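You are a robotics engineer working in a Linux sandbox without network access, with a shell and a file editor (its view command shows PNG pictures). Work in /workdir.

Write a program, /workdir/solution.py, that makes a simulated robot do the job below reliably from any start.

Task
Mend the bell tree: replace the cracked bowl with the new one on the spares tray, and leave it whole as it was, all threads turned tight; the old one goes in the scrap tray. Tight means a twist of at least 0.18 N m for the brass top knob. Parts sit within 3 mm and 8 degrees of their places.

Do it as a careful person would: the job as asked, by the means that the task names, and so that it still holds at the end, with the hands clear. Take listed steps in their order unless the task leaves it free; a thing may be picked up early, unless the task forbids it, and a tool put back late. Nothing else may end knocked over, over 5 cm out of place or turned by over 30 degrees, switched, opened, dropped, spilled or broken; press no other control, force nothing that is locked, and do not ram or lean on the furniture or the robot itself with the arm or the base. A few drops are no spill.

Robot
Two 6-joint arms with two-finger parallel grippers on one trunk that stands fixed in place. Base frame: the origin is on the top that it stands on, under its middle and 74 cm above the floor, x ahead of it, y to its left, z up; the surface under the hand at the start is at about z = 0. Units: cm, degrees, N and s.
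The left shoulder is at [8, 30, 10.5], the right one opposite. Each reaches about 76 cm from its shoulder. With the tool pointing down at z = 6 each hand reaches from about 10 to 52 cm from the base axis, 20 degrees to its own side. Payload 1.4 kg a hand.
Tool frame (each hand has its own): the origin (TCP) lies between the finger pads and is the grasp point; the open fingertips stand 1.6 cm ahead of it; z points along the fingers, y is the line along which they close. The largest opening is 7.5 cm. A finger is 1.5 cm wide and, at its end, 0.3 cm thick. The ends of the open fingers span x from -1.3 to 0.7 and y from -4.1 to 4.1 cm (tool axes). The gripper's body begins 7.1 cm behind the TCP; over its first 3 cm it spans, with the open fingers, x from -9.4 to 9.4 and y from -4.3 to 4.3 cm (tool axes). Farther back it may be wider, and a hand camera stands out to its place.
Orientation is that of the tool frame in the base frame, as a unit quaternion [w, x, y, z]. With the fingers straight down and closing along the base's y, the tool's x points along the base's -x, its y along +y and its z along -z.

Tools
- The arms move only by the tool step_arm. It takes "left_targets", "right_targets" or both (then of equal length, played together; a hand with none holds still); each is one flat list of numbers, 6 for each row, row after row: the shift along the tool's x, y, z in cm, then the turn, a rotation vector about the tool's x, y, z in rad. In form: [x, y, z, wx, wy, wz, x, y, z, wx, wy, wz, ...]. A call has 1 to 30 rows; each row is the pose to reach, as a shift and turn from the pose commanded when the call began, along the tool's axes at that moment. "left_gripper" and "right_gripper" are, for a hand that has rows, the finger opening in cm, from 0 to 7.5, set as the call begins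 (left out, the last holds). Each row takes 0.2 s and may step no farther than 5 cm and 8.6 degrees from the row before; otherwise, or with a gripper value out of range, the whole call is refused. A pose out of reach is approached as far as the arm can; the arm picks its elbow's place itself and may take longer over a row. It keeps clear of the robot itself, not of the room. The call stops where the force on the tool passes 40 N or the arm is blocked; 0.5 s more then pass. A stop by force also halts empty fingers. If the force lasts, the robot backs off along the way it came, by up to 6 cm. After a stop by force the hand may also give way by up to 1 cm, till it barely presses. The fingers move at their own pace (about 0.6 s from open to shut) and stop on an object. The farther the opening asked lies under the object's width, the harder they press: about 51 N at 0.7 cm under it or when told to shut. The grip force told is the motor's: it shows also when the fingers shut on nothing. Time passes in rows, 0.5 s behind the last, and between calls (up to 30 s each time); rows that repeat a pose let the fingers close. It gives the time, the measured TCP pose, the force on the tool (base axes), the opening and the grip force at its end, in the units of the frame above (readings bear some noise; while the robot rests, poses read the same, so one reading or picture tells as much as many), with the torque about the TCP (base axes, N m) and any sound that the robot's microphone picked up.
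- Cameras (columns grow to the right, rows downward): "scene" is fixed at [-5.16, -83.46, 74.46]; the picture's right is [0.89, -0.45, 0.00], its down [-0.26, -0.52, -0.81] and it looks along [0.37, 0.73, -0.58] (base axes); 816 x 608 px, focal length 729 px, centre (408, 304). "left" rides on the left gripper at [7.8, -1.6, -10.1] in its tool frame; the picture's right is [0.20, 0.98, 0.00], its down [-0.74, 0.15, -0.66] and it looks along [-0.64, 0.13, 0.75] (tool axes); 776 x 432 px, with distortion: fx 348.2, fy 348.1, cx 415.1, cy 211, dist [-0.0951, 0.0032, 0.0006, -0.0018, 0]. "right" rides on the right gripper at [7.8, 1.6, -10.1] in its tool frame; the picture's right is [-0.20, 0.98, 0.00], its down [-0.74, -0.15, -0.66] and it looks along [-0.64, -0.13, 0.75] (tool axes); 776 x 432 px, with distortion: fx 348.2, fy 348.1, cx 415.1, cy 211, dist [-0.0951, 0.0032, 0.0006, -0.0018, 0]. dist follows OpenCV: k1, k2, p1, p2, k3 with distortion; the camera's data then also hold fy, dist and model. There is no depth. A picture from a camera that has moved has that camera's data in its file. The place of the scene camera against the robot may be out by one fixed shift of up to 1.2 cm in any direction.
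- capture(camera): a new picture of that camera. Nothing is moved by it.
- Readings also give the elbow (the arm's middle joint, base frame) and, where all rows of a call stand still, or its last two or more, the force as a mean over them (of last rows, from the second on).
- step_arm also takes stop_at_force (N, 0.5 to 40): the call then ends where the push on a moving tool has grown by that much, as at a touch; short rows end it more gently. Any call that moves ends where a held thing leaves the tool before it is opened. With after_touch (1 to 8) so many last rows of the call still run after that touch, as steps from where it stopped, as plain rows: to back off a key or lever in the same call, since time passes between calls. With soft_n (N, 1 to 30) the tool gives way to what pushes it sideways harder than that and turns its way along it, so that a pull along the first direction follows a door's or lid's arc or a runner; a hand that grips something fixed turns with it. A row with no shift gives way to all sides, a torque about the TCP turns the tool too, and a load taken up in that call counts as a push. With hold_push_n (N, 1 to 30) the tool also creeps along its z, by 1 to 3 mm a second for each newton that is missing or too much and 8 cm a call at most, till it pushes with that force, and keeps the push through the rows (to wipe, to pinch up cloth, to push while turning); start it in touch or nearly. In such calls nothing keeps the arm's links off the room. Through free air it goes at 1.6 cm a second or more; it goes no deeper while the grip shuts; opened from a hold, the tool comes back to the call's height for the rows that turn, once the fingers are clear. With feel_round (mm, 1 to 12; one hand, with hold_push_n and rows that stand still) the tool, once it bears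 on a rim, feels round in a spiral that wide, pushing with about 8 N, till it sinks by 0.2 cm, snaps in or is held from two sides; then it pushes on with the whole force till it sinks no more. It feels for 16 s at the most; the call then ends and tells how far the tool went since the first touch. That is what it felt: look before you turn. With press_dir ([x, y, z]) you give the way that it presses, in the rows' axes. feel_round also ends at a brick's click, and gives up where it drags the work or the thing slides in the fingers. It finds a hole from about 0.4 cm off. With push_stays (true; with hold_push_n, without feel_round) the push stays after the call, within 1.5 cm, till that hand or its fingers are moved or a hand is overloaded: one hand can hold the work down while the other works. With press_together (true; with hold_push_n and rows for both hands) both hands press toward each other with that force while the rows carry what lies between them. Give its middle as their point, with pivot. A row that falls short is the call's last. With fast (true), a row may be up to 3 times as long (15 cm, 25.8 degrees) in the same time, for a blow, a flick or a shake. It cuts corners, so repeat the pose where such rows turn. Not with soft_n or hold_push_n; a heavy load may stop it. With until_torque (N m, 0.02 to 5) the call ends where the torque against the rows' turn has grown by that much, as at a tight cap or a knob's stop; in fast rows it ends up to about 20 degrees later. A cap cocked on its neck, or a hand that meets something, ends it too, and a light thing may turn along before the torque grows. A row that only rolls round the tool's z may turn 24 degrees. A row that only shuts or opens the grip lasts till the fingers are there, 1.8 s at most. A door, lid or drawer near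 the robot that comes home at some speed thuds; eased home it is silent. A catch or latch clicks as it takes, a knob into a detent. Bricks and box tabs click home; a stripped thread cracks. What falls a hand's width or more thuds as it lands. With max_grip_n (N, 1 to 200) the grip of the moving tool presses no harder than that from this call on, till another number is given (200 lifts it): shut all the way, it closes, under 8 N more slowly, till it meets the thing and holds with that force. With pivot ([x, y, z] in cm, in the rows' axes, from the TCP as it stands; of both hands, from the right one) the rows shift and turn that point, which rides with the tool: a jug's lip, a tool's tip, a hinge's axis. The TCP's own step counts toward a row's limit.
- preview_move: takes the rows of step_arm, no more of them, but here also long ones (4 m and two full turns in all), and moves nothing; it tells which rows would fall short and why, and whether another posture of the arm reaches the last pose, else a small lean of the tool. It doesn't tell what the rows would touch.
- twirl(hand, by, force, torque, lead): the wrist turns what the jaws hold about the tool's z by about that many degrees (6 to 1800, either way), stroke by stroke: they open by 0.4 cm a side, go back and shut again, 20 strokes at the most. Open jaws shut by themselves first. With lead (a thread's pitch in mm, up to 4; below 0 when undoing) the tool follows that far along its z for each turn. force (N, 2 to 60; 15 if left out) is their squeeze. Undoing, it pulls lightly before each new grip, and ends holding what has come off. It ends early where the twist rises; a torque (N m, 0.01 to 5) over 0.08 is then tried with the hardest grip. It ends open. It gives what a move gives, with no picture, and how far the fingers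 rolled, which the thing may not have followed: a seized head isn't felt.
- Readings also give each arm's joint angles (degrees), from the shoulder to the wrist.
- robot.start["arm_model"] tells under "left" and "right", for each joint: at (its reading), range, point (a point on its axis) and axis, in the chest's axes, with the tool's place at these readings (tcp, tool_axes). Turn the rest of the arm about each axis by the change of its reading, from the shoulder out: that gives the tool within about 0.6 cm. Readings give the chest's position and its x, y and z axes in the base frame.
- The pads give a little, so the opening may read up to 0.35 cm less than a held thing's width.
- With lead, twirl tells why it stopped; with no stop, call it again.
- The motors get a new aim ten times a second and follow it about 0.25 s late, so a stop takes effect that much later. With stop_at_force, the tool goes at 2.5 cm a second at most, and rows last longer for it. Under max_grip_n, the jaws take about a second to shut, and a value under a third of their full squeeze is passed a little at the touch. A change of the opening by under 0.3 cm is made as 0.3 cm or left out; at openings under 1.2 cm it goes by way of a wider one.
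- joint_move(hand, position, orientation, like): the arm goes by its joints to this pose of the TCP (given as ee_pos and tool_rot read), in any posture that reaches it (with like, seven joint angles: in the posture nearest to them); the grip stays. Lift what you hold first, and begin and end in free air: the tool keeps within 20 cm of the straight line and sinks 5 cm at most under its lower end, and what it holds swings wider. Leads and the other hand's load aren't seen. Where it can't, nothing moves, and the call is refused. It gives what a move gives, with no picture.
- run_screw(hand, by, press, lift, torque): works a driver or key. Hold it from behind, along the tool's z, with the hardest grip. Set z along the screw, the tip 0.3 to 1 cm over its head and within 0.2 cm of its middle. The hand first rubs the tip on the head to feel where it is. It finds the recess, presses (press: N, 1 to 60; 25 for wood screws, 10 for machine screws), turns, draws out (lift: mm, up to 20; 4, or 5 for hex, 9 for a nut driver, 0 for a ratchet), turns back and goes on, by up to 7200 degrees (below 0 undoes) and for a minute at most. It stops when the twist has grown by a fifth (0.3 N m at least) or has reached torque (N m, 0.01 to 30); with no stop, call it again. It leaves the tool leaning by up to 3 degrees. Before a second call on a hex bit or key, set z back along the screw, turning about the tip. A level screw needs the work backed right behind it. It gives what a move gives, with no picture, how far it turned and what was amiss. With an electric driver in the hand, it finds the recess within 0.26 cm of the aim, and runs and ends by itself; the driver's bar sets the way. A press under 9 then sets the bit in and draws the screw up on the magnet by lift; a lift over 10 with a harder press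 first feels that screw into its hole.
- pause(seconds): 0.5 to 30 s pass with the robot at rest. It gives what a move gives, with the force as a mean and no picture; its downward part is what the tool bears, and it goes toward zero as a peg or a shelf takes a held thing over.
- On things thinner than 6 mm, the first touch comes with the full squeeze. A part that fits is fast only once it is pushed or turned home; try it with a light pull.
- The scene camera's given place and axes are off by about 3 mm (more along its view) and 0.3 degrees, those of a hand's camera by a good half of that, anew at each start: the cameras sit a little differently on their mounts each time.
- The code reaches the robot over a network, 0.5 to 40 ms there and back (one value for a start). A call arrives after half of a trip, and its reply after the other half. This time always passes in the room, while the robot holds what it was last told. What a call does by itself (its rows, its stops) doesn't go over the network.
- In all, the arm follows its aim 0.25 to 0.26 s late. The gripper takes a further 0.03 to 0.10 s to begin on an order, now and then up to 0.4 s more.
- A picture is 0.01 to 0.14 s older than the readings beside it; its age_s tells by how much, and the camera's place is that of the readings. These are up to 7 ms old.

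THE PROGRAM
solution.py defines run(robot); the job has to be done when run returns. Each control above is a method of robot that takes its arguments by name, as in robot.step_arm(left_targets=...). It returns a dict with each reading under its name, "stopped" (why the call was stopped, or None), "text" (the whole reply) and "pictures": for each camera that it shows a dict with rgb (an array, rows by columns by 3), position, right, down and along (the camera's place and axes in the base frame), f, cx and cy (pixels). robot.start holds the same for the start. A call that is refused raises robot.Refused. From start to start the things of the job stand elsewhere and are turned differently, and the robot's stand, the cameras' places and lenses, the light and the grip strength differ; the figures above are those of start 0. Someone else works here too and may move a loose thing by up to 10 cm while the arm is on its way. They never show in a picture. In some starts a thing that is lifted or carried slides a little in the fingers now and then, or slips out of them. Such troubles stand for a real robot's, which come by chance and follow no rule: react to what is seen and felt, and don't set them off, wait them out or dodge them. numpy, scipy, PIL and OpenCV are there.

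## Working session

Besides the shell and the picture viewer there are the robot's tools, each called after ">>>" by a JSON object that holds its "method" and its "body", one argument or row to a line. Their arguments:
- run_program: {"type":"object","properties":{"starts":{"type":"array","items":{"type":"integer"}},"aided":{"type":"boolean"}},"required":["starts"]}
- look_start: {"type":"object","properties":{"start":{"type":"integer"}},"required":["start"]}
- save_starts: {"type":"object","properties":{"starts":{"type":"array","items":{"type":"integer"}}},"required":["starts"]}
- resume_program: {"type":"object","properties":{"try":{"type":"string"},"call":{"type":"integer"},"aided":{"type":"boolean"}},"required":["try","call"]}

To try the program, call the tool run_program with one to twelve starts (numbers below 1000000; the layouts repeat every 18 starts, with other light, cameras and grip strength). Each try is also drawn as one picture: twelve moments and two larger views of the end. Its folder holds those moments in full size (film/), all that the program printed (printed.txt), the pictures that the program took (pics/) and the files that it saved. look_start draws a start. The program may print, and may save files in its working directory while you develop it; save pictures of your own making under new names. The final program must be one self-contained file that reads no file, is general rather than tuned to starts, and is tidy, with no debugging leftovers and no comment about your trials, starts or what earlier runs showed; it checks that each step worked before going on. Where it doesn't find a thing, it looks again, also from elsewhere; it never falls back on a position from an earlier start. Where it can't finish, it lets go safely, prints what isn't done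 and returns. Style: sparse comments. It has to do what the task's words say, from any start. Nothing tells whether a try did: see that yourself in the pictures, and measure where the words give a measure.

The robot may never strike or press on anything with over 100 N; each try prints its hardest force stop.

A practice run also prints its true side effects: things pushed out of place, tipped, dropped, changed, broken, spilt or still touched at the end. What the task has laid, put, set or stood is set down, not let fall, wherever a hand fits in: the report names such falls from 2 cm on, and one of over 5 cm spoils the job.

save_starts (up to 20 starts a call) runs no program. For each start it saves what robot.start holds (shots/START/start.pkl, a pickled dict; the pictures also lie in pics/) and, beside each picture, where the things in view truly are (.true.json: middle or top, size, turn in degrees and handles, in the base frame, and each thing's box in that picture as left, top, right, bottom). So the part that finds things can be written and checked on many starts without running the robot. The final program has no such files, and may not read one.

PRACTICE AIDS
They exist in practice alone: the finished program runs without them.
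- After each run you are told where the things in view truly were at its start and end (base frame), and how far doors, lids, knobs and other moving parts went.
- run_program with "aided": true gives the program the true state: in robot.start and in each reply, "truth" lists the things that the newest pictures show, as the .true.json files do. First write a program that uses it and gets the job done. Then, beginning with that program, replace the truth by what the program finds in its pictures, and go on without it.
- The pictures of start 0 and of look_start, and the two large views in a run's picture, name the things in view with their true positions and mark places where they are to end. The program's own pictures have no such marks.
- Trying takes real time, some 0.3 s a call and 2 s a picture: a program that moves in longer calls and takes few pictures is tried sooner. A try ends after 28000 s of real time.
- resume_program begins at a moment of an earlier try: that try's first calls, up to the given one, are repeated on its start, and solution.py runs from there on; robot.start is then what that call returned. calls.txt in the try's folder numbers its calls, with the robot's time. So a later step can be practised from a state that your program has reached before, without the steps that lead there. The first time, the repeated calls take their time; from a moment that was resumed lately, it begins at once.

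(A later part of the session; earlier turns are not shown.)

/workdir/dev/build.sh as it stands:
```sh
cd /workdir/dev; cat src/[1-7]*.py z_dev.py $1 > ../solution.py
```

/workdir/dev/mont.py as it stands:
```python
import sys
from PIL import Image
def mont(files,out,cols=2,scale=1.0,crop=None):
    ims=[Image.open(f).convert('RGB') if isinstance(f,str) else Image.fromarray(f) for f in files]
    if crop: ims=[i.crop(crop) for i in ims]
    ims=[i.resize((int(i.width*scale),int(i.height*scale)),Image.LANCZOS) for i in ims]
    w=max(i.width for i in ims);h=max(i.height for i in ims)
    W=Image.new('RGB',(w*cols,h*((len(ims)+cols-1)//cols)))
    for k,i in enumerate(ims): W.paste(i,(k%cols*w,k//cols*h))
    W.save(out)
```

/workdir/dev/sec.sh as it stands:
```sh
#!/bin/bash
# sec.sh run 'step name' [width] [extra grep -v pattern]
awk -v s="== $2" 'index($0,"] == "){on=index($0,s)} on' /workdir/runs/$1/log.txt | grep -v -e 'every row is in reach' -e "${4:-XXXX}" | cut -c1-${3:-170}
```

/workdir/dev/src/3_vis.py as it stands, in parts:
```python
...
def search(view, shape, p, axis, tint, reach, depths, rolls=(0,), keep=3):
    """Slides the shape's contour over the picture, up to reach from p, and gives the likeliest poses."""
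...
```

```bash
cd /workdir/runs; for s in 20 25 29 31 35; do echo "#### $s"; grep -E '\] (tighten|do) ' 012_start$s/log.txt | python3 -c "
import sys,re
for l in sys.stdin:
    m=re.search(r'\] (tighten|do) (\S+) (\S+) (\S+) (.*)',l); t=eval(m.group(5))
    st=[x for x in t if x[0].startswith('bell')]; kn=[x for x in t if x[0].startswith('brass')]
    print(m.group(1)[0],m.group(2),m.group(3),m.group(4),'k',kn[0][2][2] if kn else None,kn[0][3] if kn else None,'s',st[0][3] if st else None,end=' | ')
print()
"; done
```

```text
#### 20
d 0.33 True 21.37 k 20.7 -150.0 s -90.0 | d 0.66 True 21.31 k 20.7 92.0 s -90.0 | d 1.0 True 21.35 k 20.7 -26.0 s -90.0 | d 1.33 True 21.23 k 20.6 -148.0 s -90.0 | d 1.66 True 21.2 k 20.6 93.0 s -90.0 | d 2.0 True 21.26 k 20.6 -27.0 s -90.0 | d 2.33 True 21.23 k 20.5 -149.0 s -90.0 | d 2.66 True 21.18 k 20.5 93.0 s -90.0 | d 3.0 True 21.07 k 20.5 -26.0 s -90.0 | d 3.33 True 21.13 k 20.4 -149.0 s -90.0 | d 3.66 True 21.09 k 20.4 93.0 s -90.0 | d 4.0 True 21.02 k 20.4 -26.0 s -90.0 | d 4.33 True 21.0 k 20.3 -148.0 s -90.0 | d 4.66 True 20.94 k 20.3 93.0 s -90.0 | d 5.0 True 20.9 k 20.3 -26.0 s -90.0 | d 5.33 True 20.81 k 20.2 -148.0 s -90.0 | d 5.66 True 20.91 k 20.2 93.0 s -90.0 | d 6.0 True 20.81 k 20.2 -26.0 s -90.0 | d 6.33 True 20.76 k 20.1 -149.0 s -90.0 | d 6.66 True 20.78 k 20.1 93.0 s -90.0 | d 6.8 False 20.86 k 20.1 55.0 s -90.0 | t -14.73 0.12 0.52 k 20.1 55.0 s -90.0 | t -17.73 0.18 0.39 k 20.1 55.0 s -90.0 | t -20.73 0.12 0.17 k 20.1 55.0 s -90.0 | t -23.73 0.02 0.34 k 20.1 55.0 s -90.0 | t -26.73 0.06 0.69 k 20.1 55.0 s -90.0 | t -29.73 0.27 1.18 k 20.1 53.0 s -90.0 | t -32.73 0.3 1.21 k 20.1 50.0 s -90.0 | t -35.73 0.02 0.92 k 20.1 47.0 s -90.0 | t -38.73 0.22 1.58 k 20.1 44.0 s -90.0 | t -41.73 0.19 1.75 k 20.1 41.0 s -90.0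 | t -44.73 0.23 1.79 k 20.1 38.0 s -90.0 | t -47.73 0.25 1.65 k 20.1 35.0 s -90.0 | t -50.73 0.41 2.07 k 20.1 33.0 s -90.0 | t -53.73 0.26 1.77 k 20.1 29.0 s -90.0 | t -56.73 0.28 1.56 k 20.1 26.0 s -90.0 | t -59.73 0.27 1.87 k 20.1 24.0 s -90.0 | t -62.73 0.26 2.01 k 20.1 21.0 s -90.0 | t -65.73 0.23 2.2 k 20.1 18.0 s -90.0 | t -68.73 0.29 1.91 k 20.1 15.0 s -90.0 | t -71.73 0.26 1.76 k 20.1 11.0 s -90.0 | t -74.73 0.27 1.61 k 20.1 9.0 s -90.0 | t -77.73 0.31 1.91 k 20.1 6.0 s -90.0 | t -80.73 0.32 2.21 k 20.1 3.0 s -90.0 | d 6.88 False 20.88 k 20.1 -2.0 s -90.0 | t -14.73 -0.02 0.33 k 20.1 -2.0 s -90.0 | t -17.73 -0.01 0.61 k 20.1 -2.0 s -90.0 | t -20.73 0.06 0.33 k 20.1 -2.0 s -90.0 | t -23.73 0.12 0.56 k 20.1 -2.0 s -90.0 | t -26.73 0.02 0.33 k 20.1 -2.0 s -90.0 | t -29.73 0.33 1.66 k 20.1 -2.0 s -90.0 | t -32.73 0.17 2.35 k 20.1 -2.0 s -90.0 | t -35.73 0.08 1.49 k 20.1 -2.0 s -90.0 | t -38.73 0.21 2.1 k 20.1 -2.0 s -90.0 | t -41.73 0.34 2.76 k 20.1 -3.0 s -90.0 | t -44.73 0.35 2.72 k 20.1 -6.0 s -90.0 | t -47.73 0.18 2.5 k 20.1 -8.0 s -90.0 | t -50.73 0.4 2.78 k 20.1 -11.0 s -90.0 | 
#### 25
d 0.34 True 21.34 k 20.7 140.0 s -129.0 | d 0.67 True 21.38 k 20.7 28.0 s -129.0 | d 1.0 True 21.37 k 20.7 -90.0 s -129.0 | d 1.33 True 21.3 k 20.6 147.0 s -129.0 | d 1.67 True 21.3 k 20.6 29.0 s -129.0 | d 2.0 True 21.25 k 20.6 -87.0 s -129.0 | d 2.34 True 21.13 k 20.5 152.0 s -129.0 | d 2.67 True 21.14 k 20.5 31.0 s -129.0 | d 3.01 True 21.1 k 20.5 -81.0 s -129.0 | d 3.34 True 21.09 k 20.4 161.0 s -129.0 | d 3.68 True 21.08 k 20.4 36.0 s -129.0 | d 4.01 True 21.06 k 20.4 -79.0 s -129.0 | d 4.35 True 20.95 k 20.3 163.0 s -129.0 | d 4.68 True 20.96 k 20.3 42.0 s -129.0 | d 5.02 True 20.88 k 20.3 -78.0 s -129.0 | d 5.35 True 20.92 k 20.2 166.0 s -129.0 | d 5.69 True 20.87 k 20.2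 45.0 s -129.0 | d 6.02 True 20.83 k 20.2 -77.0 s -129.0 | d 6.35 True 20.88 k 20.1 172.0 s -129.0 | d 6.69 True 20.91 k 20.1 54.0 s -129.0 | d 6.85 False 20.84 k 20.1 -6.0 s -129.0 | t -7.43 0.07 0.56 k 20.1 -6.0 s -129.0 | t -10.43 0.07 0.72 k 20.1 -6.0 s -129.0 | t -13.43 0.14 0.64 k 20.1 -6.0 s -129.0 | t -16.43 0.09 0.58 k 20.1 -6.0 s -129.0 | t -19.43 0.07 0.37 k 20.1 -6.0 s -129.0 | t -22.43 0.24 1.3 k 20.1 -9.0 s -129.0 | t -25.43 0.22 1.85 k 20.1 -11.0 s -129.0 | t -28.43 0.16 2.13 k 20.1 -14.0 s -129.0 | t -31.43 0.2 1.82 k 20.1 -17.0 s -129.0 | t -34.43 0.2 1.97 k 20.1 -20.0 s -129.0 | t -37.43 0.38 1.9 k 20.1 -23.0 s -129.0 | t -40.43 0.32 1.83 k 20.1 -26.0 s -129.0 | t -43.43 0.24 2.08 k 20.1 -29.0 s -129.0 | t -46.43 0.23 2.01 k 20.1 -32.0 s -129.0 | t -49.43 0.46 1.78 k 20.1 -35.0 s -129.0 | t -52.43 0.28 1.79 k 20.1 -38.0 s -129.0 | t -55.43 0.44 2.28 k 20.1 -40.0 s -129.0 | t -58.43 0.33 2.25 k 20.1 -43.0 s -129.0 | t -61.43 0.27 2.11 k 20.1 -46.0 s -129.0 | t -64.43 0.34 2.17 k 20.1 -49.0 s -129.0 | t -67.43 0.29 2.46 k 20.1 -52.0 s -129.0 | 
#### 29
d 0.31 True 21.16 k 20.7 96.0 s -108.0 | d 0.61 True 21.14 k 20.7 -13.0 s -108.0 | d 0.92 True 21.12 k 20.7 -122.0 s -108.0 | d 1.22 True 21.06 k 20.6 130.0 s -108.0 | d 1.53 True 21.07 k 20.6 21.0 s -108.0 | d 1.83 True 21.05 k 20.6 -88.0 s -108.0 | d 2.14 True 21.0 k 20.5 162.0 s -108.0 | d 2.44 True 21.0 k 20.5 52.0 s -108.0 | d 2.75 True 20.96 k 20.5 -58.0 s -108.0 | d 3.05 True 20.92 k 20.5 -169.0 s -108.0 | d 3.36 True 20.92 k 20.4 80.0 s -108.0 | d 3.67 True 20.91 k 20.4 -33.0 s -108.0 | d 3.97 True 20.91 k 20.4 -144.0 s -108.0 | d 4.28 True 20.89 k 20.3 106.0 s -108.0 | d 4.59 True 20.76 k 20.3 -4.0 s -108.0 | d 4.89 True 20.74 k 20.3 -112.0 s -108.0 | d 5.2 True 20.78 k 20.2 140.0 s -108.0 | d 5.5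 True 20.7 k 20.2 33.0 s -108.0 | d 5.81 True 20.62 k 20.2 -75.0 s -108.0 | d 6.12 True 20.69 k 20.2 176.0 s -108.0 | d 6.42 True 20.67 k 20.1 68.0 s -108.0 | d 6.73 True 20.7 k 20.1 -40.0 s -108.0 | d 6.85 False 20.75 k 20.1 -80.0 s -108.0 | t -12.87 0.07 0.87 k 20.1 -80.0 s -108.0 | t -15.87 -0.09 0.47 k 20.1 -80.0 s -108.0 | t -18.87 0.06 0.59 k 20.1 -80.0 s -108.0 | t -21.87 0.0 0.61 k 20.1 -80.0 s -108.0 | t -24.87 0.01 0.49 k 20.1 -80.0 s -108.0 | t -27.87 0.15 1.07 k 20.1 -82.0 s -108.0 | t -30.87 0.28 1.69 k 20.1 -85.0 s -108.0 | t -33.87 0.16 1.97 k 20.1 -88.0 s -108.0 | t -36.87 0.25 1.5 k 20.1 -91.0 s -108.0 | t -39.87 0.22 1.61 k 20.1 -94.0 s -108.0 | t -42.87 0.19 1.62 k 20.1 -97.0 s -108.0 | t -45.87 0.19 2.08 k 20.1 -99.0 s -108.0 | t -48.87 0.22 1.67 k 20.1 -103.0 s -108.0 | t -51.87 0.18 1.64 k 20.1 -106.0 s -108.0 | t -54.87 0.25 1.58 k 20.1 -109.0 s -108.0 | t -57.87 0.23 2.15 k 20.1 -111.0 s -108.0 | t -60.87 0.26 2.1 k 20.1 -114.0 s -108.0 | t -63.87 0.31 2.14 k 20.1 -117.0 s -108.0 | t -66.87 0.33 2.18 k 20.1 -120.0 s -108.0 | t -69.87 0.3 1.91 k 20.1 -123.0 s -108.0 | 
#### 31
d 0.34 True 21.67 k 20.7 -96.0 s -32.0 | d 0.68 True 21.47 k 20.7 144.0 s -32.0 | d 1.02 True 21.49 k 20.7 21.0 s -32.0 | d 1.36 True 21.43 k 20.6 -95.0 s -32.0 | d 1.7 True 21.41 k 20.6 146.0 s -32.0 | d 2.03 True 21.38 k 20.6 22.0 s -32.0 | d 2.37 True 21.41 k 20.5 -95.0 s -32.0 | d 2.71 True 21.4 k 20.5 144.0 s -32.0 | d 3.05 True 21.39 k 20.5 21.0 s -32.0 | d 3.39 True 21.28 k 20.4 -93.0 s -32.0 | d 3.73 True 21.23 k 20.4 147.0 s -32.0 | d 4.07 True 21.16 k 20.4 24.0 s -33.0 | d 4.41 True 21.21 k 20.3 -94.0 s -33.0 | d 4.49 False 21.84 k 20.3 -100.0 s -33.0 | t -18.98 0.04 0.12 k 20.3 -100.0 s -33.0 | t -21.98 0.07 -0.03 k 20.3 -100.0 s -33.0 | t -24.98 0.06 0.19 k 20.3 -100.0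 s -33.0 | t -27.98 0.06 -0.03 k 20.3 -100.0 s -33.0 | t -30.98 0.03 -0.08 k 20.3 -100.0 s -33.0 | t -33.98 0.15 0.32 k 20.3 -103.0 s -33.0 | t -36.98 0.08 0.12 k 20.3 -107.0 s -33.0 | t -39.98 0.05 0.23 k 20.3 -110.0 s -33.0 | t -42.98 0.07 0.55 k 20.3 -113.0 s -33.0 | t -45.98 0.15 0.05 k 20.3 -116.0 s -33.0 | t -48.98 0.12 0.2 k 20.3 -119.0 s -33.0 | t -51.98 0.13 0.42 k 20.3 -122.0 s -33.0 | t -54.98 0.14 0.38 k 20.3 -125.0 s -33.0 | t -57.98 0.11 0.2 k 20.3 -128.0 s -33.0 | t -60.98 0.18 0.43 k 20.3 -131.0 s -33.0 | t -63.98 0.07 0.26 k 20.3 -134.0 s -33.0 | t -66.98 0.05 -0.05 k 20.3 -138.0 s -33.0 | t -69.98 0.05 0.66 k 20.3 -140.0 s -33.0 | t -72.98 0.05 0.61 k 20.3 -143.0 s -33.0 | t -75.98 0.13 0.28 k 20.3 -146.0 s -33.0 | t -78.98 0.08 0.32 k 20.3 -149.0 s -33.0 | t -81.98 0.07 0.22 k 20.3 -152.0 s -33.0 | t -84.98 0.08 0.19 k 20.3 -155.0 s -33.0 | d 4.83 True 20.79 k 20.3 88.0 s -33.0 | d 5.16 True 20.89 k 20.2 -30.0 s -33.0 | d 5.5 True 20.82 k 20.2 -154.0 s -33.0 | d 5.83 True 20.76 k 20.2 88.0 s -33.0 | d 6.17 True 20.78 k 20.1 -31.0 s -33.0 | d 6.5 True 20.94 k 20.1 -155.0 s -33.0 | d 6.77 False 20.7 k 20.1 114.0 s -33.0 | t -18.98 0.05 0.67 k 20.1 114.0 s -33.0 | t -21.98 0.02 0.85 k 20.1 114.0 s -33.0 | t -24.98 0.05 0.89 k 20.1 114.0 s -33.0 | t -27.98 0.07 0.62 k 20.1 114.0 s -33.0 | t -30.98 0.08 0.61 k 20.1 114.0 s -33.0 | t -33.98 0.1 1.29 k 20.1 112.0 s -33.0 | t -36.98 0.16 1.9 k 20.1 109.0 s -33.0 | t -39.98 0.18 1.92 k 20.1 106.0 s -33.0 | t -42.98 0.19 1.86 k 20.1 103.0 s -33.0 | t -45.98 0.32 2.34 k 20.1 101.0 s -33.0 | t -48.98 0.18 2.15 k 20.1 98.0 s -33.0 | t -51.98 0.17 2.2 k 20.1 95.0 s -33.0 | t -54.98 0.18 2.24 k 20.1 92.0 s -33.0 | t -57.98 0.2 2.15 k 20.1 89.0 s -33.0 | t -60.98 0.3 2.06 k 20.1 86.0 s -33.0 | t -63.98 0.2 2.05 k 20.1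 83.0 s -33.0 | t -66.98 0.28 2.22 k 20.1 80.0 s -33.0 | t -69.98 0.31 2.12 k 20.1 77.0 s -33.0 | t -72.98 0.28 2.4 k 20.1 74.0 s -33.0 | t -75.98 0.22 2.31 k 20.1 71.0 s -33.0 | t -78.98 0.29 1.97 k 20.1 68.0 s -33.0 | t -81.98 0.22 2.01 k 20.1 66.0 s -33.0 | t -84.98 0.28 2.41 k 20.1 63.0 s -33.0 | d 6.85 False 20.89 k 20.1 63.0 s -33.0 | t -18.98 0.1 0.01 k 20.1 63.0 s -33.0 | t -21.98 0.05 -0.08 k 20.1 63.0 s -33.0 | t -24.98 0.11 0.07 k 20.1 63.0 s -33.0 | t -27.98 0.11 0.06 k 20.1 63.0 s -33.0 | t -30.98 0.07 0.15 k 20.1 63.0 s -33.0 | t -33.98 0.19 1.73 k 20.1 62.0 s -33.0 | t -36.98 0.16 1.75 k 20.1 62.0 s -33.0 | t -39.98 0.06 1.69 k 20.1 62.0 s -33.0 | t -42.98 0.08 0.89 k 20.1 62.0 s -33.0 | t -45.98 0.31 1.61 k 20.1 62.0 s -33.0 | t -48.98 0.3 2.19 k 20.1 61.0 s -33.0 | t -51.98 0.44 2.38 k 20.1 59.0 s -33.0 | t -54.98 0.41 2.41 k 20.1 56.0 s -33.0 | t -57.98 0.4 2.51 k 20.1 54.0 s -33.0 | 
#### 35
d 0.33 True 21.2 k 20.7 69.0 s -115.0 | d 0.67 True 21.0 k 20.7 -50.0 s -115.0 | d 1.0 True 21.11 k 20.7 -171.0 s -115.0 | d 1.34 True 21.09 k 20.6 68.0 s -115.0 | d 1.67 True 21.03 k 20.6 -50.0 s -115.0 | d 2.01 True 21.03 k 20.6 -171.0 s -115.0 | d 2.34 True 20.96 k 20.5 68.0 s -115.0 | d 2.67 True 20.96 k 20.5 -50.0 s -115.0 | d 3.01 True 20.93 k 20.5 -171.0 s -115.0 | d 3.34 True 20.86 k 20.4 68.0 s -115.0 | d 3.68 True 20.85 k 20.4 -49.0 s -115.0 | d 4.01 True 20.89 k 20.4 -170.0 s -115.0 | d 4.34 True 20.84 k 20.3 69.0 s -115.0 | d 4.68 True 20.69 k 20.3 -50.0 s -115.0 | d 5.01 True 20.67 k 20.3 -171.0 s -115.0 | d 5.35 True 20.76 k 20.2 68.0 s -115.0 | d 5.68 True 20.71 k 20.2 -49.0 s -115.0 | d 6.02 True 20.7 k 20.2 -170.0 s -115.0 | d 6.35 True 20.61 k 20.1 69.0 s -115.0 | d 6.69 True 20.68 k 20.1 -43.0 s -115.0 | d 6.85 False 20.77 k 20.1 -90.0 s -115.0 |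 t -5.36 0.05 1.03 k 20.1 -90.0 s -115.0 | t -8.36 0.09 1.05 k 20.1 -90.0 s -115.0 | t -11.36 0.06 0.88 k 20.1 -90.0 s -115.0 | t -14.36 0.06 0.86 k 20.1 -90.0 s -115.0 | t -17.36 0.13 0.79 k 20.1 -90.0 s -115.0 | t -20.36 0.16 1.75 k 20.1 -91.0 s -115.0 | t -23.36 0.17 2.24 k 20.1 -94.0 s -115.0 | t -26.36 0.18 1.93 k 20.1 -97.0 s -115.0 | t -29.36 0.2 2.15 k 20.1 -99.0 s -115.0 | t -32.36 0.18 2.14 k 20.1 -102.0 s -115.0 | t -35.36 0.19 2.42 k 20.1 -105.0 s -115.0 | t -38.36 0.34 2.32 k 20.1 -107.0 s -115.0 | t -41.36 0.24 2.4 k 20.1 -110.0 s -115.0 | t -44.36 0.22 2.47 k 20.1 -113.0 s -115.0 | t -47.36 0.27 2.5 k 20.1 -116.0 s -115.0 | t -50.36 0.35 2.7 k 20.1 -119.0 s -115.0 | t -53.36 0.29 2.48 k 20.1 -122.0 s -115.0 | t -56.36 0.2 2.89 k 20.1 -124.0 s -115.0 | t -59.36 0.27 2.64 k 20.1 -127.0 s -115.0 | t -62.36 0.49 2.73 k 20.1 -130.0 s -115.0 | t -65.36 0.26 2.85 k 20.1 -133.0 s -115.0 | 
```

```bash
cd /workdir/dev; ./sec.sh 012_start20 'putting on spacer 5' 200 'shot\|fit' | head -70
```

```text
[253 344 744s] == putting on spacer 5 [('bell tr', 12.4, [22.6, -0.4, 10.1], -90.0, 0), ('wooden ', 1.5, [22.6, -0.4, 11.6], -90.0, 0), ('bowl', 4.8, [22.6, -0.4, 12.1], 160.0, 0), ('wooden ', 1.5, [3
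[256 348 746s]     mv l [30.59 32.19  5.96] err [-0.24 -0.    0.21] [ 0.3 -0.3 -0.1] F [-0.5 -0.3  3.7] Tz -0.02 gap 7.51 0.0
[258 350 748s]     mv l [31.96 32.41  2.89] err [-0.24 -0.02  0.1 ] [-0.1  0.1  0. ] F [2.8 3.2 1.2] Tz -0.14 gap 3.29 0.0
[260 351 750s]     mv l [32.   32.3   2.23] err [-0.14  0.09  0.19] [-0.1 -0.   0. ] F [-1.2  1.4  4.5] Tz -0.09 gap 3.29 0.0
[261 351 750s]     mv l [32.   32.3   2.23] err [-0.02  0.05  0.03] [-0.2 -0.  -0. ] F [ 0.  -0.5  1.1] Tz 0.0 gap 3.29 0.1
[262 353 752s]     mv l [32.   32.3   2.23] err [ 0.03  0.05 -0.02] [ 0.  -0.1 -0.1] F [-0.5  0.6  1.2] Tz 0.0 gap 1.46 26.4
[263 354 754s]     mv l [32.   32.3   5.73] err [-0.04  0.01 -0.42] [ 0.   0.1 -0.1] F [ 0.   0.1 -1.9] Tz -0.01 gap 1.46 26.9
[265 358 758s]     mv l [18.73  4.57 24.  ] err [-0.09  0.21  0.22] [-0.1 -0.2  0.1] F [ 1.2  0.9 -1.1] Tz -0.12 gap 1.46 26.6
[268 359 762s]     mv l [22.22 -0.13 23.31] err [-0.29  0.29 -0.15] [ 0.4 -0.2  0.5] F [-1.3  2.6  1. ] Tz 0.08 gap 1.46 27.2
[270 359 763s] hole [-0.18 -0.03  0.54] [ 2.16 -1.18] each [-0.27  0.06  0.61] [-0.27 -0.17  0.53] tips [22.48 -0.3  20.08] [22.51 -0.33 20.15] TRUE [('bell tr', 12.4, [22.6, -0.4, 10.1], -90.0, 0), (
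[271 360 764s]     mv l [22.    0.22 23.25] err [-0.08  0.16 -0.22] [0.4 0.5 0.4] F [ 2.8 -2.8  4.8] Tz -0.04 gap 1.46 27.4
[272 361 765s]     mv l [22.    0.22 23.25] err [-0.09 -0.03  0.12] [-0.1  0.2  0.1] F [ 0.1  2.6 -3. ] Tz 0.01 gap 1.46 26.6
[274 361 767s] hole [ 0.01 -0.02  0.74] [-0.55  0.46] each [-0.12  0.11  0.84] [-0.09 -0.18  0.73] tips [22.42 -0.36 20.08] [22.52 -0.33 20.15] TRUE [('bell tr', 12.4, [22.6, -0.4, 10.1], -90.0, 0), (
[275 362 768s]     mv l [21.99  0.23 23.08] err [-0.09 -0.05  0.22] [-0.1  0.2  0.1] F [ 0.1  4.1 -3.7] Tz -0.02 gap 1.46 27.1
[276 363 769s]     mv l [21.99  0.25 22.91] err [-0.11 -0.04  0.08] [0.1 0.4 0.2] F [ 2.9 -5.1  6.3] Tz -0.06 gap 1.46 26.3
[277 364 770s]     mv l [22.02  0.25 22.76] err [-0.09 -0.05  0.21] [0.1 0.4 0.2] F [ 0.1 -1.1  1.3] Tz 0.0 gap 1.46 26.7
[278 364 771s]     mv l [22.    0.25 22.63] err [-0.07 -0.08  0.16] [0.1 0.4 0.1] F [ 0.7 -1.4  2.1] Tz -0.01 gap 1.46 27.2
[278 364 771s] crept 4 [-0.02  0.03  0.06] [('bell tr', 12.4, [22.6, -0.4, 10.1], -90.0, 0), ('wooden ', 1.5, [22.6, -0.5, 21.3], -102.0, 2)]
[279 366 775s]     mv l [22.    0.25 21.78] err [-0.13 -0.11  0.85] [-1.1 -0.2  0.2] F [0.4 2.  3.1] Tz -0.04 gap 1.46 26.3
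[279 366 775s] stir 0.25 0.69
[280 368 782s]     mv l [22.    0.25 21.78] err [-0.06 -0.08  0.08] [0.3 0.2 0.1] F [-0.9  3.5 -3.3] Tz -0.08 gap 1.46 26.3
[281 370 787s]     mv l [22.    0.25 19.28] err [-0.07  0.04  2.22] [-2.8 -1.3  0.2] F [-1.3  1.9 11.2] Tz -0.01 gap 1.46 26.7
[281 370 787s] stir 0.25 2.14
[282 372 796s]     mv l [22.    0.25 19.28] err [-0.07 -0.01  2.21] [-2.8 -1.3  0. ] F [-1.1  3.1  7.7] Tz -0.03 gap 1.46 26.4
[282 372 796s] stir 0.5 2.13
[283 375 807s]     mv l [22.    0.25 19.28] err [-0.06 -0.08  2.22] [-3.  -1.2 -0. ] F [-1.6  2.   7.4] Tz -0.05 gap 1.46 26.3
[283 375 807s] over seat 6.05
[284 376 809s]     mv l [21.89  0.21 23.44] err [0.09 0.02 0.18] [-0.3  0.2 -0.1] F [-1.8  2.1 -6.5] Tz 0.04 gap 1.46 26.6
[286 376 811s] hole [-0.09  0.03  1.03] [ 1.06 -2.06] each [-0.13  0.07  1.09] [-0.18 -0.12  1.  ] tips [22.49 -0.29 20.08] [22.51 -0.33 20.15] TRUE [('bell tr', 12.4, [22.6, -0.4, 10.1], -90.0, 0), (
[287 377 812s]     mv l [22.04  0.31 23.21] err [-0.   -0.1   0.01] [0.5 0.2 0.1] F [ 1.9 -7.1  5.8] Tz 0.12 gap 1.46 26.6
[289 377 814s] hole [-0.04 -0.04  0.63] [ 0.55 -2.11] each [-0.12  0.04  0.74] [0.   0.03 0.58] tips [22.5  -0.28 20.08] [22.51 -0.33 20.15] TRUE [('bell tr', 12.4, [22.6, -0.4, 10.1], -90.0, 0), ('wo
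[290 378 815s]     mv l [22.01  0.4  23.04] err [-0.07 -0.04  0.06] [0.5 0.2 0.1] F [ 0.5 -2.1  1.9] Tz 0.02 gap 1.46 26.6
[291 379 816s]     mv l [22.06  0.37 22.87] err [-0.08 -0.04  0.08] [0.5 0.2 0.1] F [ 0.7 -4.   4.5] Tz 0.06 gap 1.46 27.0
[292 380 817s]     mv l [22.08  0.37 22.71] err [-0.02 -0.04  0.12] [0.5 0.2 0.1] F [ 1.  -2.5  2.7] Tz 0.09 gap 1.46 26.6
[293 381 817s]     mv l [22.03  0.37 22.67] err [-0.   -0.03  0.14] [0.6 0.2 0. ] F [ 0.7 -1.9  2.2] Tz 0.01 gap 1.46 26.1
[293 381 817s] crept 4 [-0.03 -0.01 -0.02] [('bell tr', 12.4, [22.6, -0.4, 10.1], -90.0, 0), ('wooden ', 1.5, [22.5, -0.4, 21.3], -101.0, 2)]
[294 382 819s]     mv l [22.03  0.37 21.82] err [ 0.04 -0.12  0.17] [0.5 0.1 0.1] F [ 0.2 -2.5  1.9] Tz 0.0 gap 1.46 26.4
[295 383 821s]     mv l [22.03  0.37 19.32] err [-0.04 -0.11  0.16] [0.6 0.1 0.2] F [ 0.9 -2.7  2.3] Tz -0.01 gap 1.46 26.6
[296 385 823s]     mv l [22.03  0.37 16.82] err [-0.08 -0.09  0.01] [0.6 0.2 0.2] F [-1.3  0.2 -1.7] Tz 0.05 gap 1.46 26.1
[297 386 827s]     mv l [22.03  0.37 15.35] err [-0.01 -0.18  0.2 ] [0.3 0.2 0.1] F [-0.6 -2.   2.3] Tz 0.07 gap 1.46 26.4
[297 386 827s] over seat 0.09
[298 387 830s]     mv l [21.95  0.32 15.37] err [ 0.03 -0.13  0.17] [-0.1 -0.   0.1] F [ 0.   0.3 -0.4] Tz -0.02 gap 3.35 0.1
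[299 388 831s]     mv l [21.95  0.32 23.5 ] err [ 0.19 -0.06  0.25] [-0. -0.  0.] F [-1.6  5.1 -6.6] Tz 0.03 gap 3.35 0.0
```

```bash
cd /workdir/runs; grep -E '^\[51[2-9] ' 012_start31/log.txt | cut -c1-330; grep -B4 -A6 'left the tool' 010_start14/log.txt | cut -c1-300; cat 012_start31/printed.txt; ls 012_start31 | head -40
```

```text
[512 649 1732s]     mv l [19.24 -0.21 21.02] err [0.48 0.15 0.29] [-0.1  0.   0.1] F [0.2 1.3 0.6] Tz -0.02 gap 2.42 25.7
[513 654 1759s]     mv l [19.8   0.03 21.02] err [-0.36 -0.16  0.19] [-0.7  1.5 -0.9] F [-7.3  2.8 -0.7] Tz 0.09 gap 2.4 27.6
[513 654 1759s] do 4.41 True 21.21 [('bell tr', 12.4, [19.7, -0.1, 10.1], -33.0, 0), ('brass t', 2.5, [19.7, -0.1, 20.3], -94.0, 0)]
[514 657 1765s]     mv l [19.24 -0.21 20.99] err [0.58 0.41 0.39] [-0.2 -0.2  0.2] F [-1.3 -4.2  3.1] Tz 0.05 gap 4.2 0.0
[515 659 1771s]     mv l [19.24 -0.21 20.99] err [0.55 0.15 0.32] [-0.4 -0.2  0. ] F [0.4 1.5 0.3] Tz -0.02 gap 2.42 27.5
[516 661 1781s]     mv l [19.8   0.03 20.99] err [ 0.69 -0.59  0.86] [ -3.2   0.5 105.6] F [ 0.8 -1.1  1. ] Tz 0.1 gap 0.0 43.9 stopped in row 3 (left hand): the held thing left the tool; the commanded pose is now the measured one
[516 661 1781s] do 4.49 False 21.84 [('bell tr', 12.4, [19.7, -0.1, 10.1], -33.0, 0), ('brass t', 2.5, [19.7, -0.1, 20.3], -100.0, 0)]
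[517 662 1783s]     mv l [19.25 -0.15 20.99] err [-0.08  0.04  0.05] [-0.3 -0.3 -0.2] F [ 1.   3.8 -3. ] Tz -0.06 gap 4.2 0.0
[518 663 1783s]     mv l [19.26 -0.13 20.99] err [-0.01 -0.08 -0.14] [ 0.2 -0.2  0.1] F [-1.  -3.5  1.8] Tz 0.04 gap 4.2 0.1
[518 663 1783s] tighten -18.98 0.04 0.12 [('bell tr', 12.4, [19.7, -0.1, 10.1], -33.0, 0), ('brass t', 2.5, [19.7, -0.1, 20.3], -100.0, 0)]
[519 664 1784s]     mv l [19.26 -0.12 20.99] err [0.   0.   0.03] [ 0.1 -0.2 -0. ] F [ 0.1 -2.2  2.7] Tz 0.07 gap 4.2 0.1
[519 664 1784s] tighten -21.98 0.07 -0.03 [('bell tr', 12.4, [19.7, -0.1, 10.1], -33.0, 0), ('brass t', 2.5, [19.7, -0.1, 20.3], -100.0, 0)]
[153 259 611s]   shot 33 left taking off bowl 5
[153 259 611s]   fit tree [23.18 13.61 13.76] [-0.2  0.7] score 0.74 hue 0.64 sup 192.55
[154 260 611s]     mv l [22.92 13.85 15.57] err [ 0.02  0.05 -0.01] [ 0.2  0.  -0. ] F [1. 0. 0.] Tz 0.03 gap 7.03 0.0
[155 262 619s]     mv l [22.92 13.85 15.57] err [-0.01  0.01 -0.01] [ 0.1  0.2 -0.1] F [1.  0.9 0.7] Tz 0.02 gap 4.12 25.7
[156 265 624s]     mv l [22.92 13.85 23.11] err [-0.05  0.01 -3.38] [-0.1  0.   0. ] F [ 0.8  1.5 -1.1] Tz -0.05 gap 0.92 0.1 stopped in row 5 (left hand): the held thing left the tool; the commanded pose is now the measured one
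[157 266 626s]     mv l [22.88 13.86 19.73] err [0.03 0.03 0.  ] [ 0.  -0.1  0.1] F [ 0.9  0.5 -0.3] Tz 0.0 gap 7.02 0.1
[158 266 627s]   shot 34 right taking off bowl 5
[158 266 627s]   fit tree [23.01 13.83 13.69] [0.2 0. ] score 0.73 hue 0.6 sup 160.1
[158 266 627s]   fit seated [23.22 14.46 13.5 ] [1.1 1.1] score 0.71 hue 0.8 sup 23.23
[159 267 628s]     mv l [22.88 13.86 19.73] err [0.03 0.02 0.  ] [ 0.1 -0.1  0.2] F [-0.5  0.8 -0.6] Tz 0.01 gap 7.02 0.0
[160 267 628s]     preview every row is in reach
The bell tree is mended.
calls.txt
ck0.pkl
ck105.pkl
ck138.pkl
ck156.pkl
ck173.pkl
ck192.pkl
ck210.pkl
ck232.pkl
ck268.pkl
ck300.pkl
ck337.pkl
ck370.pkl
ck412.pkl
ck446.pkl
ck49.pkl
film
film.png
log.txt
pics
printed.txt
shots.pkl
solution.py
```

```bash
cd /workdir/dev; cat fake.py; cat all.sh; cat lib2.py
```

```text
"""Crude offline stand-in for the robot: ideal kinematics, flat-colour pictures, no physics."""
import sys,json,glob,os
os.system('bash /workdir/dev/build.sh')
exec(compile(open('/workdir/solution.py').read(),'/workdir/solution.py','exec'))
os.makedirs('/tmp/fake',exist_ok=True)
class Fake:
    class Refused(Exception): pass
    def __init__(s,n,events=()):
        s.start=pickle.load(open(f'/workdir/shots/{n}/start.pkl','rb'));T={};s.events=list(events)
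        for f in glob.glob(f'/workdir/shots/{n}/pics/*.true.json'):
            for t in json.load(open(f))['things']:
                if 'centre' in t and not (t['name']=='bowl' and t['centre'][2]>2): T[t['name']]=[np.array(t['centre'])*FLAT,t.get('yaw')]
        s.T=T;s.foot=T['bell tree stand'][0];s.t=0;s.n=0
        s.H={k:Hand(s,k) for k in ('left','right')};s.pose={k:h.told for k,h in s.H.items()};s.gap={k:7.5 for k in s.H};s.held={k:None for k in s.H};s.q={k:h.q for k,h in s.H.items()};s.sq={k:0 for k in s.H}
        s.cam={}
        for k,h in s.H.items():
            v=View(s.start['pictures'][k]);s.cam[k]=(h.told[1].T@(v.C-h.told[0]),v.R@h.told[1],h.mount)
        s.parts=make_stack()
        for p in s.parts: p.p=s.foot+p.seat*UP;p.a=UP;p.col=(200,150,40) if p.tint=='brass' else (130,45,38) if p.tint=='red' else (80,44,31)
        s.parts[7].col=(80,72,30);new=make_stack()[7];new.p=T['bowl'][0]+0.6*UP;new.a=UP;new.col=(200,150,40);new.name='new';s.knob=s.parts[-1];s.parts.append(new)
        s.turns=0;s.Tz=0;s.cmd=dict(s.pose)
    def reply(s,stopped=None,text=''):
        r=dict(stopped=stopped,text=text or (stopped or ''),time_s=round(s.t,1))
        for k in s.H:
            p,R=s.pose[k];r.update({k+'_ee_pos':p,k+'_tool_rot':np.roll(Rotation.from_matrix(R).as_quat(),1),k+'_joint angles':np.insert(np.degrees(s.q[k]),2,0),k+'_finger_gap':s.gap[k],k+'_finger_force':s.sq[k],k+'_torque':[0,0,s.Tz],k+'_contact_force':[0,0,0]})
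        return r
    def rest(s,part):
        d=norm((part.p-s.foot)*FLAT)
        if d<0.7:
            if d>0.2 and part.p[2]+part.hole>19.7 and getattr(part,'off',0): return 20.1-part.hole
            return part.seat+(min(s.turns,5.5)*0.109 if part is s.knob else 0)
        for n,z in (('spares tray',.6),('scrap tray',.4)):
            if np.abs(spin(-s.T[n][1])@(part.p-s.T[n][0]))[:2].max()<5.5: return z
        return 2.4 if d<5 else 0
    def low(s,part): return min(surface(pc,part.p,part.a,24)[:,2].min() for pc in part.shape)
    def drop(s,k):
        part=s.held[k][0];s.held[k]=None
        lim=dict(bowl=80,spacer=30,collar=60,knob=50)[part.kind];t=angle(part.a,UP);mid=part.p+part.a*part.height/2
        fall=s.low(part)-s.rest(part)
        part.a=UP if t<lim else -UP if t>180-lim or part.kind=='bowl' else unit(part.a*FLAT)
        part.p=mid-part.a*part.height/2
        if part.a[2]<-.9 and part.tint=='red': part.p=part.p+part.a*part.height;part.a=UP
        part.p[2]+=s.rest(part)-s.low(part)
        if fall>0.4: print('   fall',part.name,round(fall,1))
    def setgrip(s,k,g):
        p,R=s.pose[k]
        if s.held[k] and g>s.gap[k]: s.drop(k)
        if s.held[k]: return
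        for part in sorted(s.parts,key=lambda x:-x.width):
            P=(np.vstack([surface(np.linspace(pc[0],pc[-1],2) if 0 else pc,part.p,part.a,24) for pc in part.shape]+[surface(np.array([(part.width/2,z) for z in np.linspace(0,part.height if part.tint=='red' else .8,6)]),part.p,part.a,24)])-p)@R
            m=(P[:,2]<1.6)&(P[:,2]>-1)&(P[:,0]<.7)&(P[:,0]>-.5-0.8*(1.6-P[:,2]))&(np.abs(P[:,1])<s.gap[k]/2+.1)
            if m.any() and np.ptp(P[m,1])>max(g,.5):
                part.p=part.p-R[:,1]*(P[m,1].max()+P[m,1].min())/2
                s.held[k]=(part,R.T@(part.p-p),R.T@part.a);s.gap[k]=np.ptp(P[m,1])-0.1;s.sq[k]=30;return
        s.gap[k]=g;s.sq[k]=0
    def ik(s,k,p,R):
        h=s.H[k];q=h.solve(p,R,s.q[k]);c=p+R@CAMERA
        if (norm((c-h.shoulder)*FLAT)<9.5 and c[2]<14) or norm(c*FLAT)<6: return None
        return q
    def preview_move(s,**o):
        k=list(o)[0].split('_')[0];r=np.array(o[k+'_targets']).reshape(-1,6)[-1];p0,R0=s.cmd[k]
        return dict(text='ok' if s.ik(k,p0+R0@r[:3],R0@rot(r[3:])) is not None else 'short')
    def joint_move(s,hand,position,orientation,like):
        s.t+=.8;return s.reply()
    def step_arm(s,**o):
        k=[x for x in o if x.endswith('targets')][0].split('_')[0];rows=np.array(o[k+'_targets']).reshape(-1,6);p0,R0=s.cmd[k]
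        assert len(rows)<=30
        f=3 if o.get('fast') else 1;prev=np.zeros(6)
        for r in rows:
            if norm(r[:3]-prev[:3])>5*f or np.degrees(norm(rotvec(rot(r[3:])@rot(prev[3:]).T)))>8.6*f: raise s.Refused('step')
            prev=r
        if k+'_gripper' in o: s.setgrip(k,o[k+'_gripper'])
        s.t+=.55;s.Tz=0
        for r in rows:
            s.t+=.2;p,R=p0+R0@r[:3],R0@rot(r[3:]);q=s.ik(k,p,R)
            if q is None: s.cmd[k]=s.pose[k];print('   OUT OF REACH',k,p,DEV.tag);return s.reply(text='out of reach')
            s.cmd[k]=p,R;stop=None
            if s.held[k]:
                part,lp,la=s.held[k];was=part.p;part.p,part.a=p+R@lp,R@la;dz=max(0,s.rest(part)-s.low(part))
                if part.p[2]+part.hole>20.2: part.off=1
                elif part.p[2]+dz+part.hole<19.9: part.off=0
                if part is s.knob and norm(was-s.foot-19.2*UP)<.7:
                    d=rotvec(R@s.pose[k][1].T)[2]/2/np.pi;s.turns=np.clip(s.turns+d,0,5.6);s.Tz=(.3 if d<0 else 0)+(.4*(1-s.turns/.06) if s.turns<.06 else 0)+.4*(s.turns==0)
                    if s.turns<5.5: dz=s.rest(part)-part.p[2]
                    if 'until_torque' in o and s.turns<.02: stop='torque'
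                p=p+dz*UP;part.p=part.p+dz*UP
            s.pose[k]=p,R;s.q[k]=q
            P=p+np.vstack([PALM,CAMERA,[(-.5,y*s.gap[k]/2,1.6) for y in (-1,1)]])@R.T
            top=max(x.p[2]+x.height for x in s.parts if norm((x.p-s.foot)*FLAT)<1 and not (s.held[k] and s.held[k][0] is x))
            d=np.linalg.norm((P-s.foot)*FLAT,axis=1)
            if np.any((P[:-2,2]<22.5)&(d[:-2]<4.5)) or np.any((P[-2:,2]<top-2.6)&(d[-2:]<2.4)) or P[:,2].min()<-.3: print('   HIT',k,p,DEV.tag)
            for e in s.events:
                if e(s,k): s.events.remove(e);stop=getattr(e,'stop',None);break
            if stop: s.cmd[k]=s.pose[k];return s.reply(stop)
        return s.reply()
    def capture(s,camera):
        pic=dict(s.start['pictures'][camera]);s.n+=1
        if camera!='scene':
            p,R=s.pose[camera];c,A,m=s.cam[camera];A=A@R.T;pic.update(position=p+R@c,right=A[0],down=A[1],along=A[2])
        v=View(pic)
        if camera!='scene': v.C=v.C-R@m
        im=np.full((v.h,v.w,3),(120,125,120),np.uint8)
        def paint(P,col,line=True):
            if ((P-v.C)@v.R[2]).min()<1 or np.linalg.norm(v.ideal(P),axis=1).min()>1.75: return
            cv2.fillConvexPoly(im,cv2.convexHull(np.rint(np.clip(v.project(P),-3000,3000)*16).astype(np.int32)),col,cv2.LINE_AA,4)
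        for g in grid(np.arange(-10,80,5),np.arange(-60,62,5)): paint(g+grid([0,5.2],[0,5.2]),(190,165,130))
        box=lambda n,h,zs:np.array([(x,y,z) for x in np.linspace(-h,h,5) for y in np.linspace(-h,h,5) for z in zs])@spin(s.T[n][1] or 0).T+s.T[n][0]
        paint(box('spares tray',6,(0,1.1)),(170,140,100));paint(box('spares tray',5.3,(.6,)),(60,100,70));paint(box('scrap tray',6,(0,2.5)),(180,50,45));paint(box('blue t-shirt',9,(0,4)),(50,110,140))
        L=[(surface(BASE[0],s.foot,UP),(30,28,25),999)]+[(surface(np.array([(.28,z),(.28,z+.5)]),s.foot,UP,20),(110,110,115),abs(z+.25-v.C[2])+1.3) for z in np.arange(2.6,20,.5)]
        for part in s.parts:
            for i,pc in enumerate(part.shape):
                P=surface(pc,part.p,part.a);L.append((P,tuple(int(c*(1-.25*((s.parts.index(part)//2+i)%2))) for c in part.col),abs(P[:,2].mean()-v.C[2])+(1.2 if part.kind=='spacer' else 0)))
        for P,col,d in sorted(L,key=lambda x:-x[2]): paint(P,col)
        if camera!='scene':
            hide_fingers(v,p,R,s.gap[camera]);im[cv2.erode(v.hidden,np.ones((5,5)))>0]=(45,43,42)
        pic['rgb']=cv2.GaussianBlur(im,(0,0),.7)
        if SAVE: cv2.imwrite('/tmp/fake/%03d.png'%(s.n-1),pic['rgb'][...,::-1])
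        return dict(pictures={camera:pic},text='')
    def report(s):
        bad=[(p.name,p.p.round(1)) for p in s.parts if p is not s.parts[7] and (norm(p.p-s.foot-p.seat*UP)>.3 or p.a[2]<.9)]
        print('  t',round(s.t),'calls',DEV.calls,'pics',s.n,'turns',round(s.turns,3),'scrap',(s.parts[7].p-s.T['scrap tray'][0]).round(1),'bad',bad)
SAVE=True
def go(n,events=()):
    global DEV
    os.chdir('/tmp/fake');DEV=Dev();DEV.f=open(f'log{n}.txt','w');DEV.dump=lambda:0
    r=Fake(n,events);t0=time.time();print('start',n)
    try: run(r)
    except Exception: traceback.print_exc()
    r.report();print('  real',round(time.time()-t0),flush=True)
if __name__=='__main__':
    for n in sys.argv[1:]: go(int(n))
cd /workdir/dev; (python3 fake.py 0 1 2 3 4 5 6 7 8 > /tmp/a.txt 2>&1 &  sleep 1; python3 fake.py 9 10 11 12 13 14 15 16 17 > /tmp/b.txt 2>&1; wait); cat /tmp/a.txt /tmp/b.txt | grep -v "real\|is mended" | cut -c1-150 | uniq | head -${1:-70}
import glob,os,json,time,sys
sys.path.insert(0,'/workdir/dev')
for f in sorted(glob.glob('/workdir/dev/src/[1-7]*.py')): exec(compile(open(f).read(),f,'exec'))
exec(open('/workdir/dev/z_dev.py').read()); exec(open('/workdir/dev/load.py').read())
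from mont import mont
def draw(view, pieces, p, axis, box=None, k=4, pad=25):
    Q,n=outline(view,pieces,p,axis)
    uv=view.project(Q if len(Q) else p[None])
    if box is None:
        box=(max(0,int(uv[:,0].min()-pad)),max(0,int(uv[:,1].min()-pad)),min(view.w,int(uv[:,0].max()+pad)),min(view.h,int(uv[:,1].max()+pad)))
    im=cv2.resize(view.rgb[box[1]:box[3],box[0]:box[2]],None,fx=k,fy=k,interpolation=cv2.INTER_CUBIC)
    for u in uv:
        cv2.circle(im,tuple(np.rint(((u-box[:2])+0.5)*k-0.5).astype(int)),1,(0,255,255),-1)
    return im
def truth0(s):
    T={}
    for f in glob.glob(f'/workdir/shots/{s}/pics/*.true.json'):
        for t in json.load(open(f))['things']:
            if 'centre' in t and not (t['name']=='bowl' and t['centre'][2]>2): T[t['name']]=(np.array(t['centre'])*FLAT,t.get('yaw'))
    return T
```

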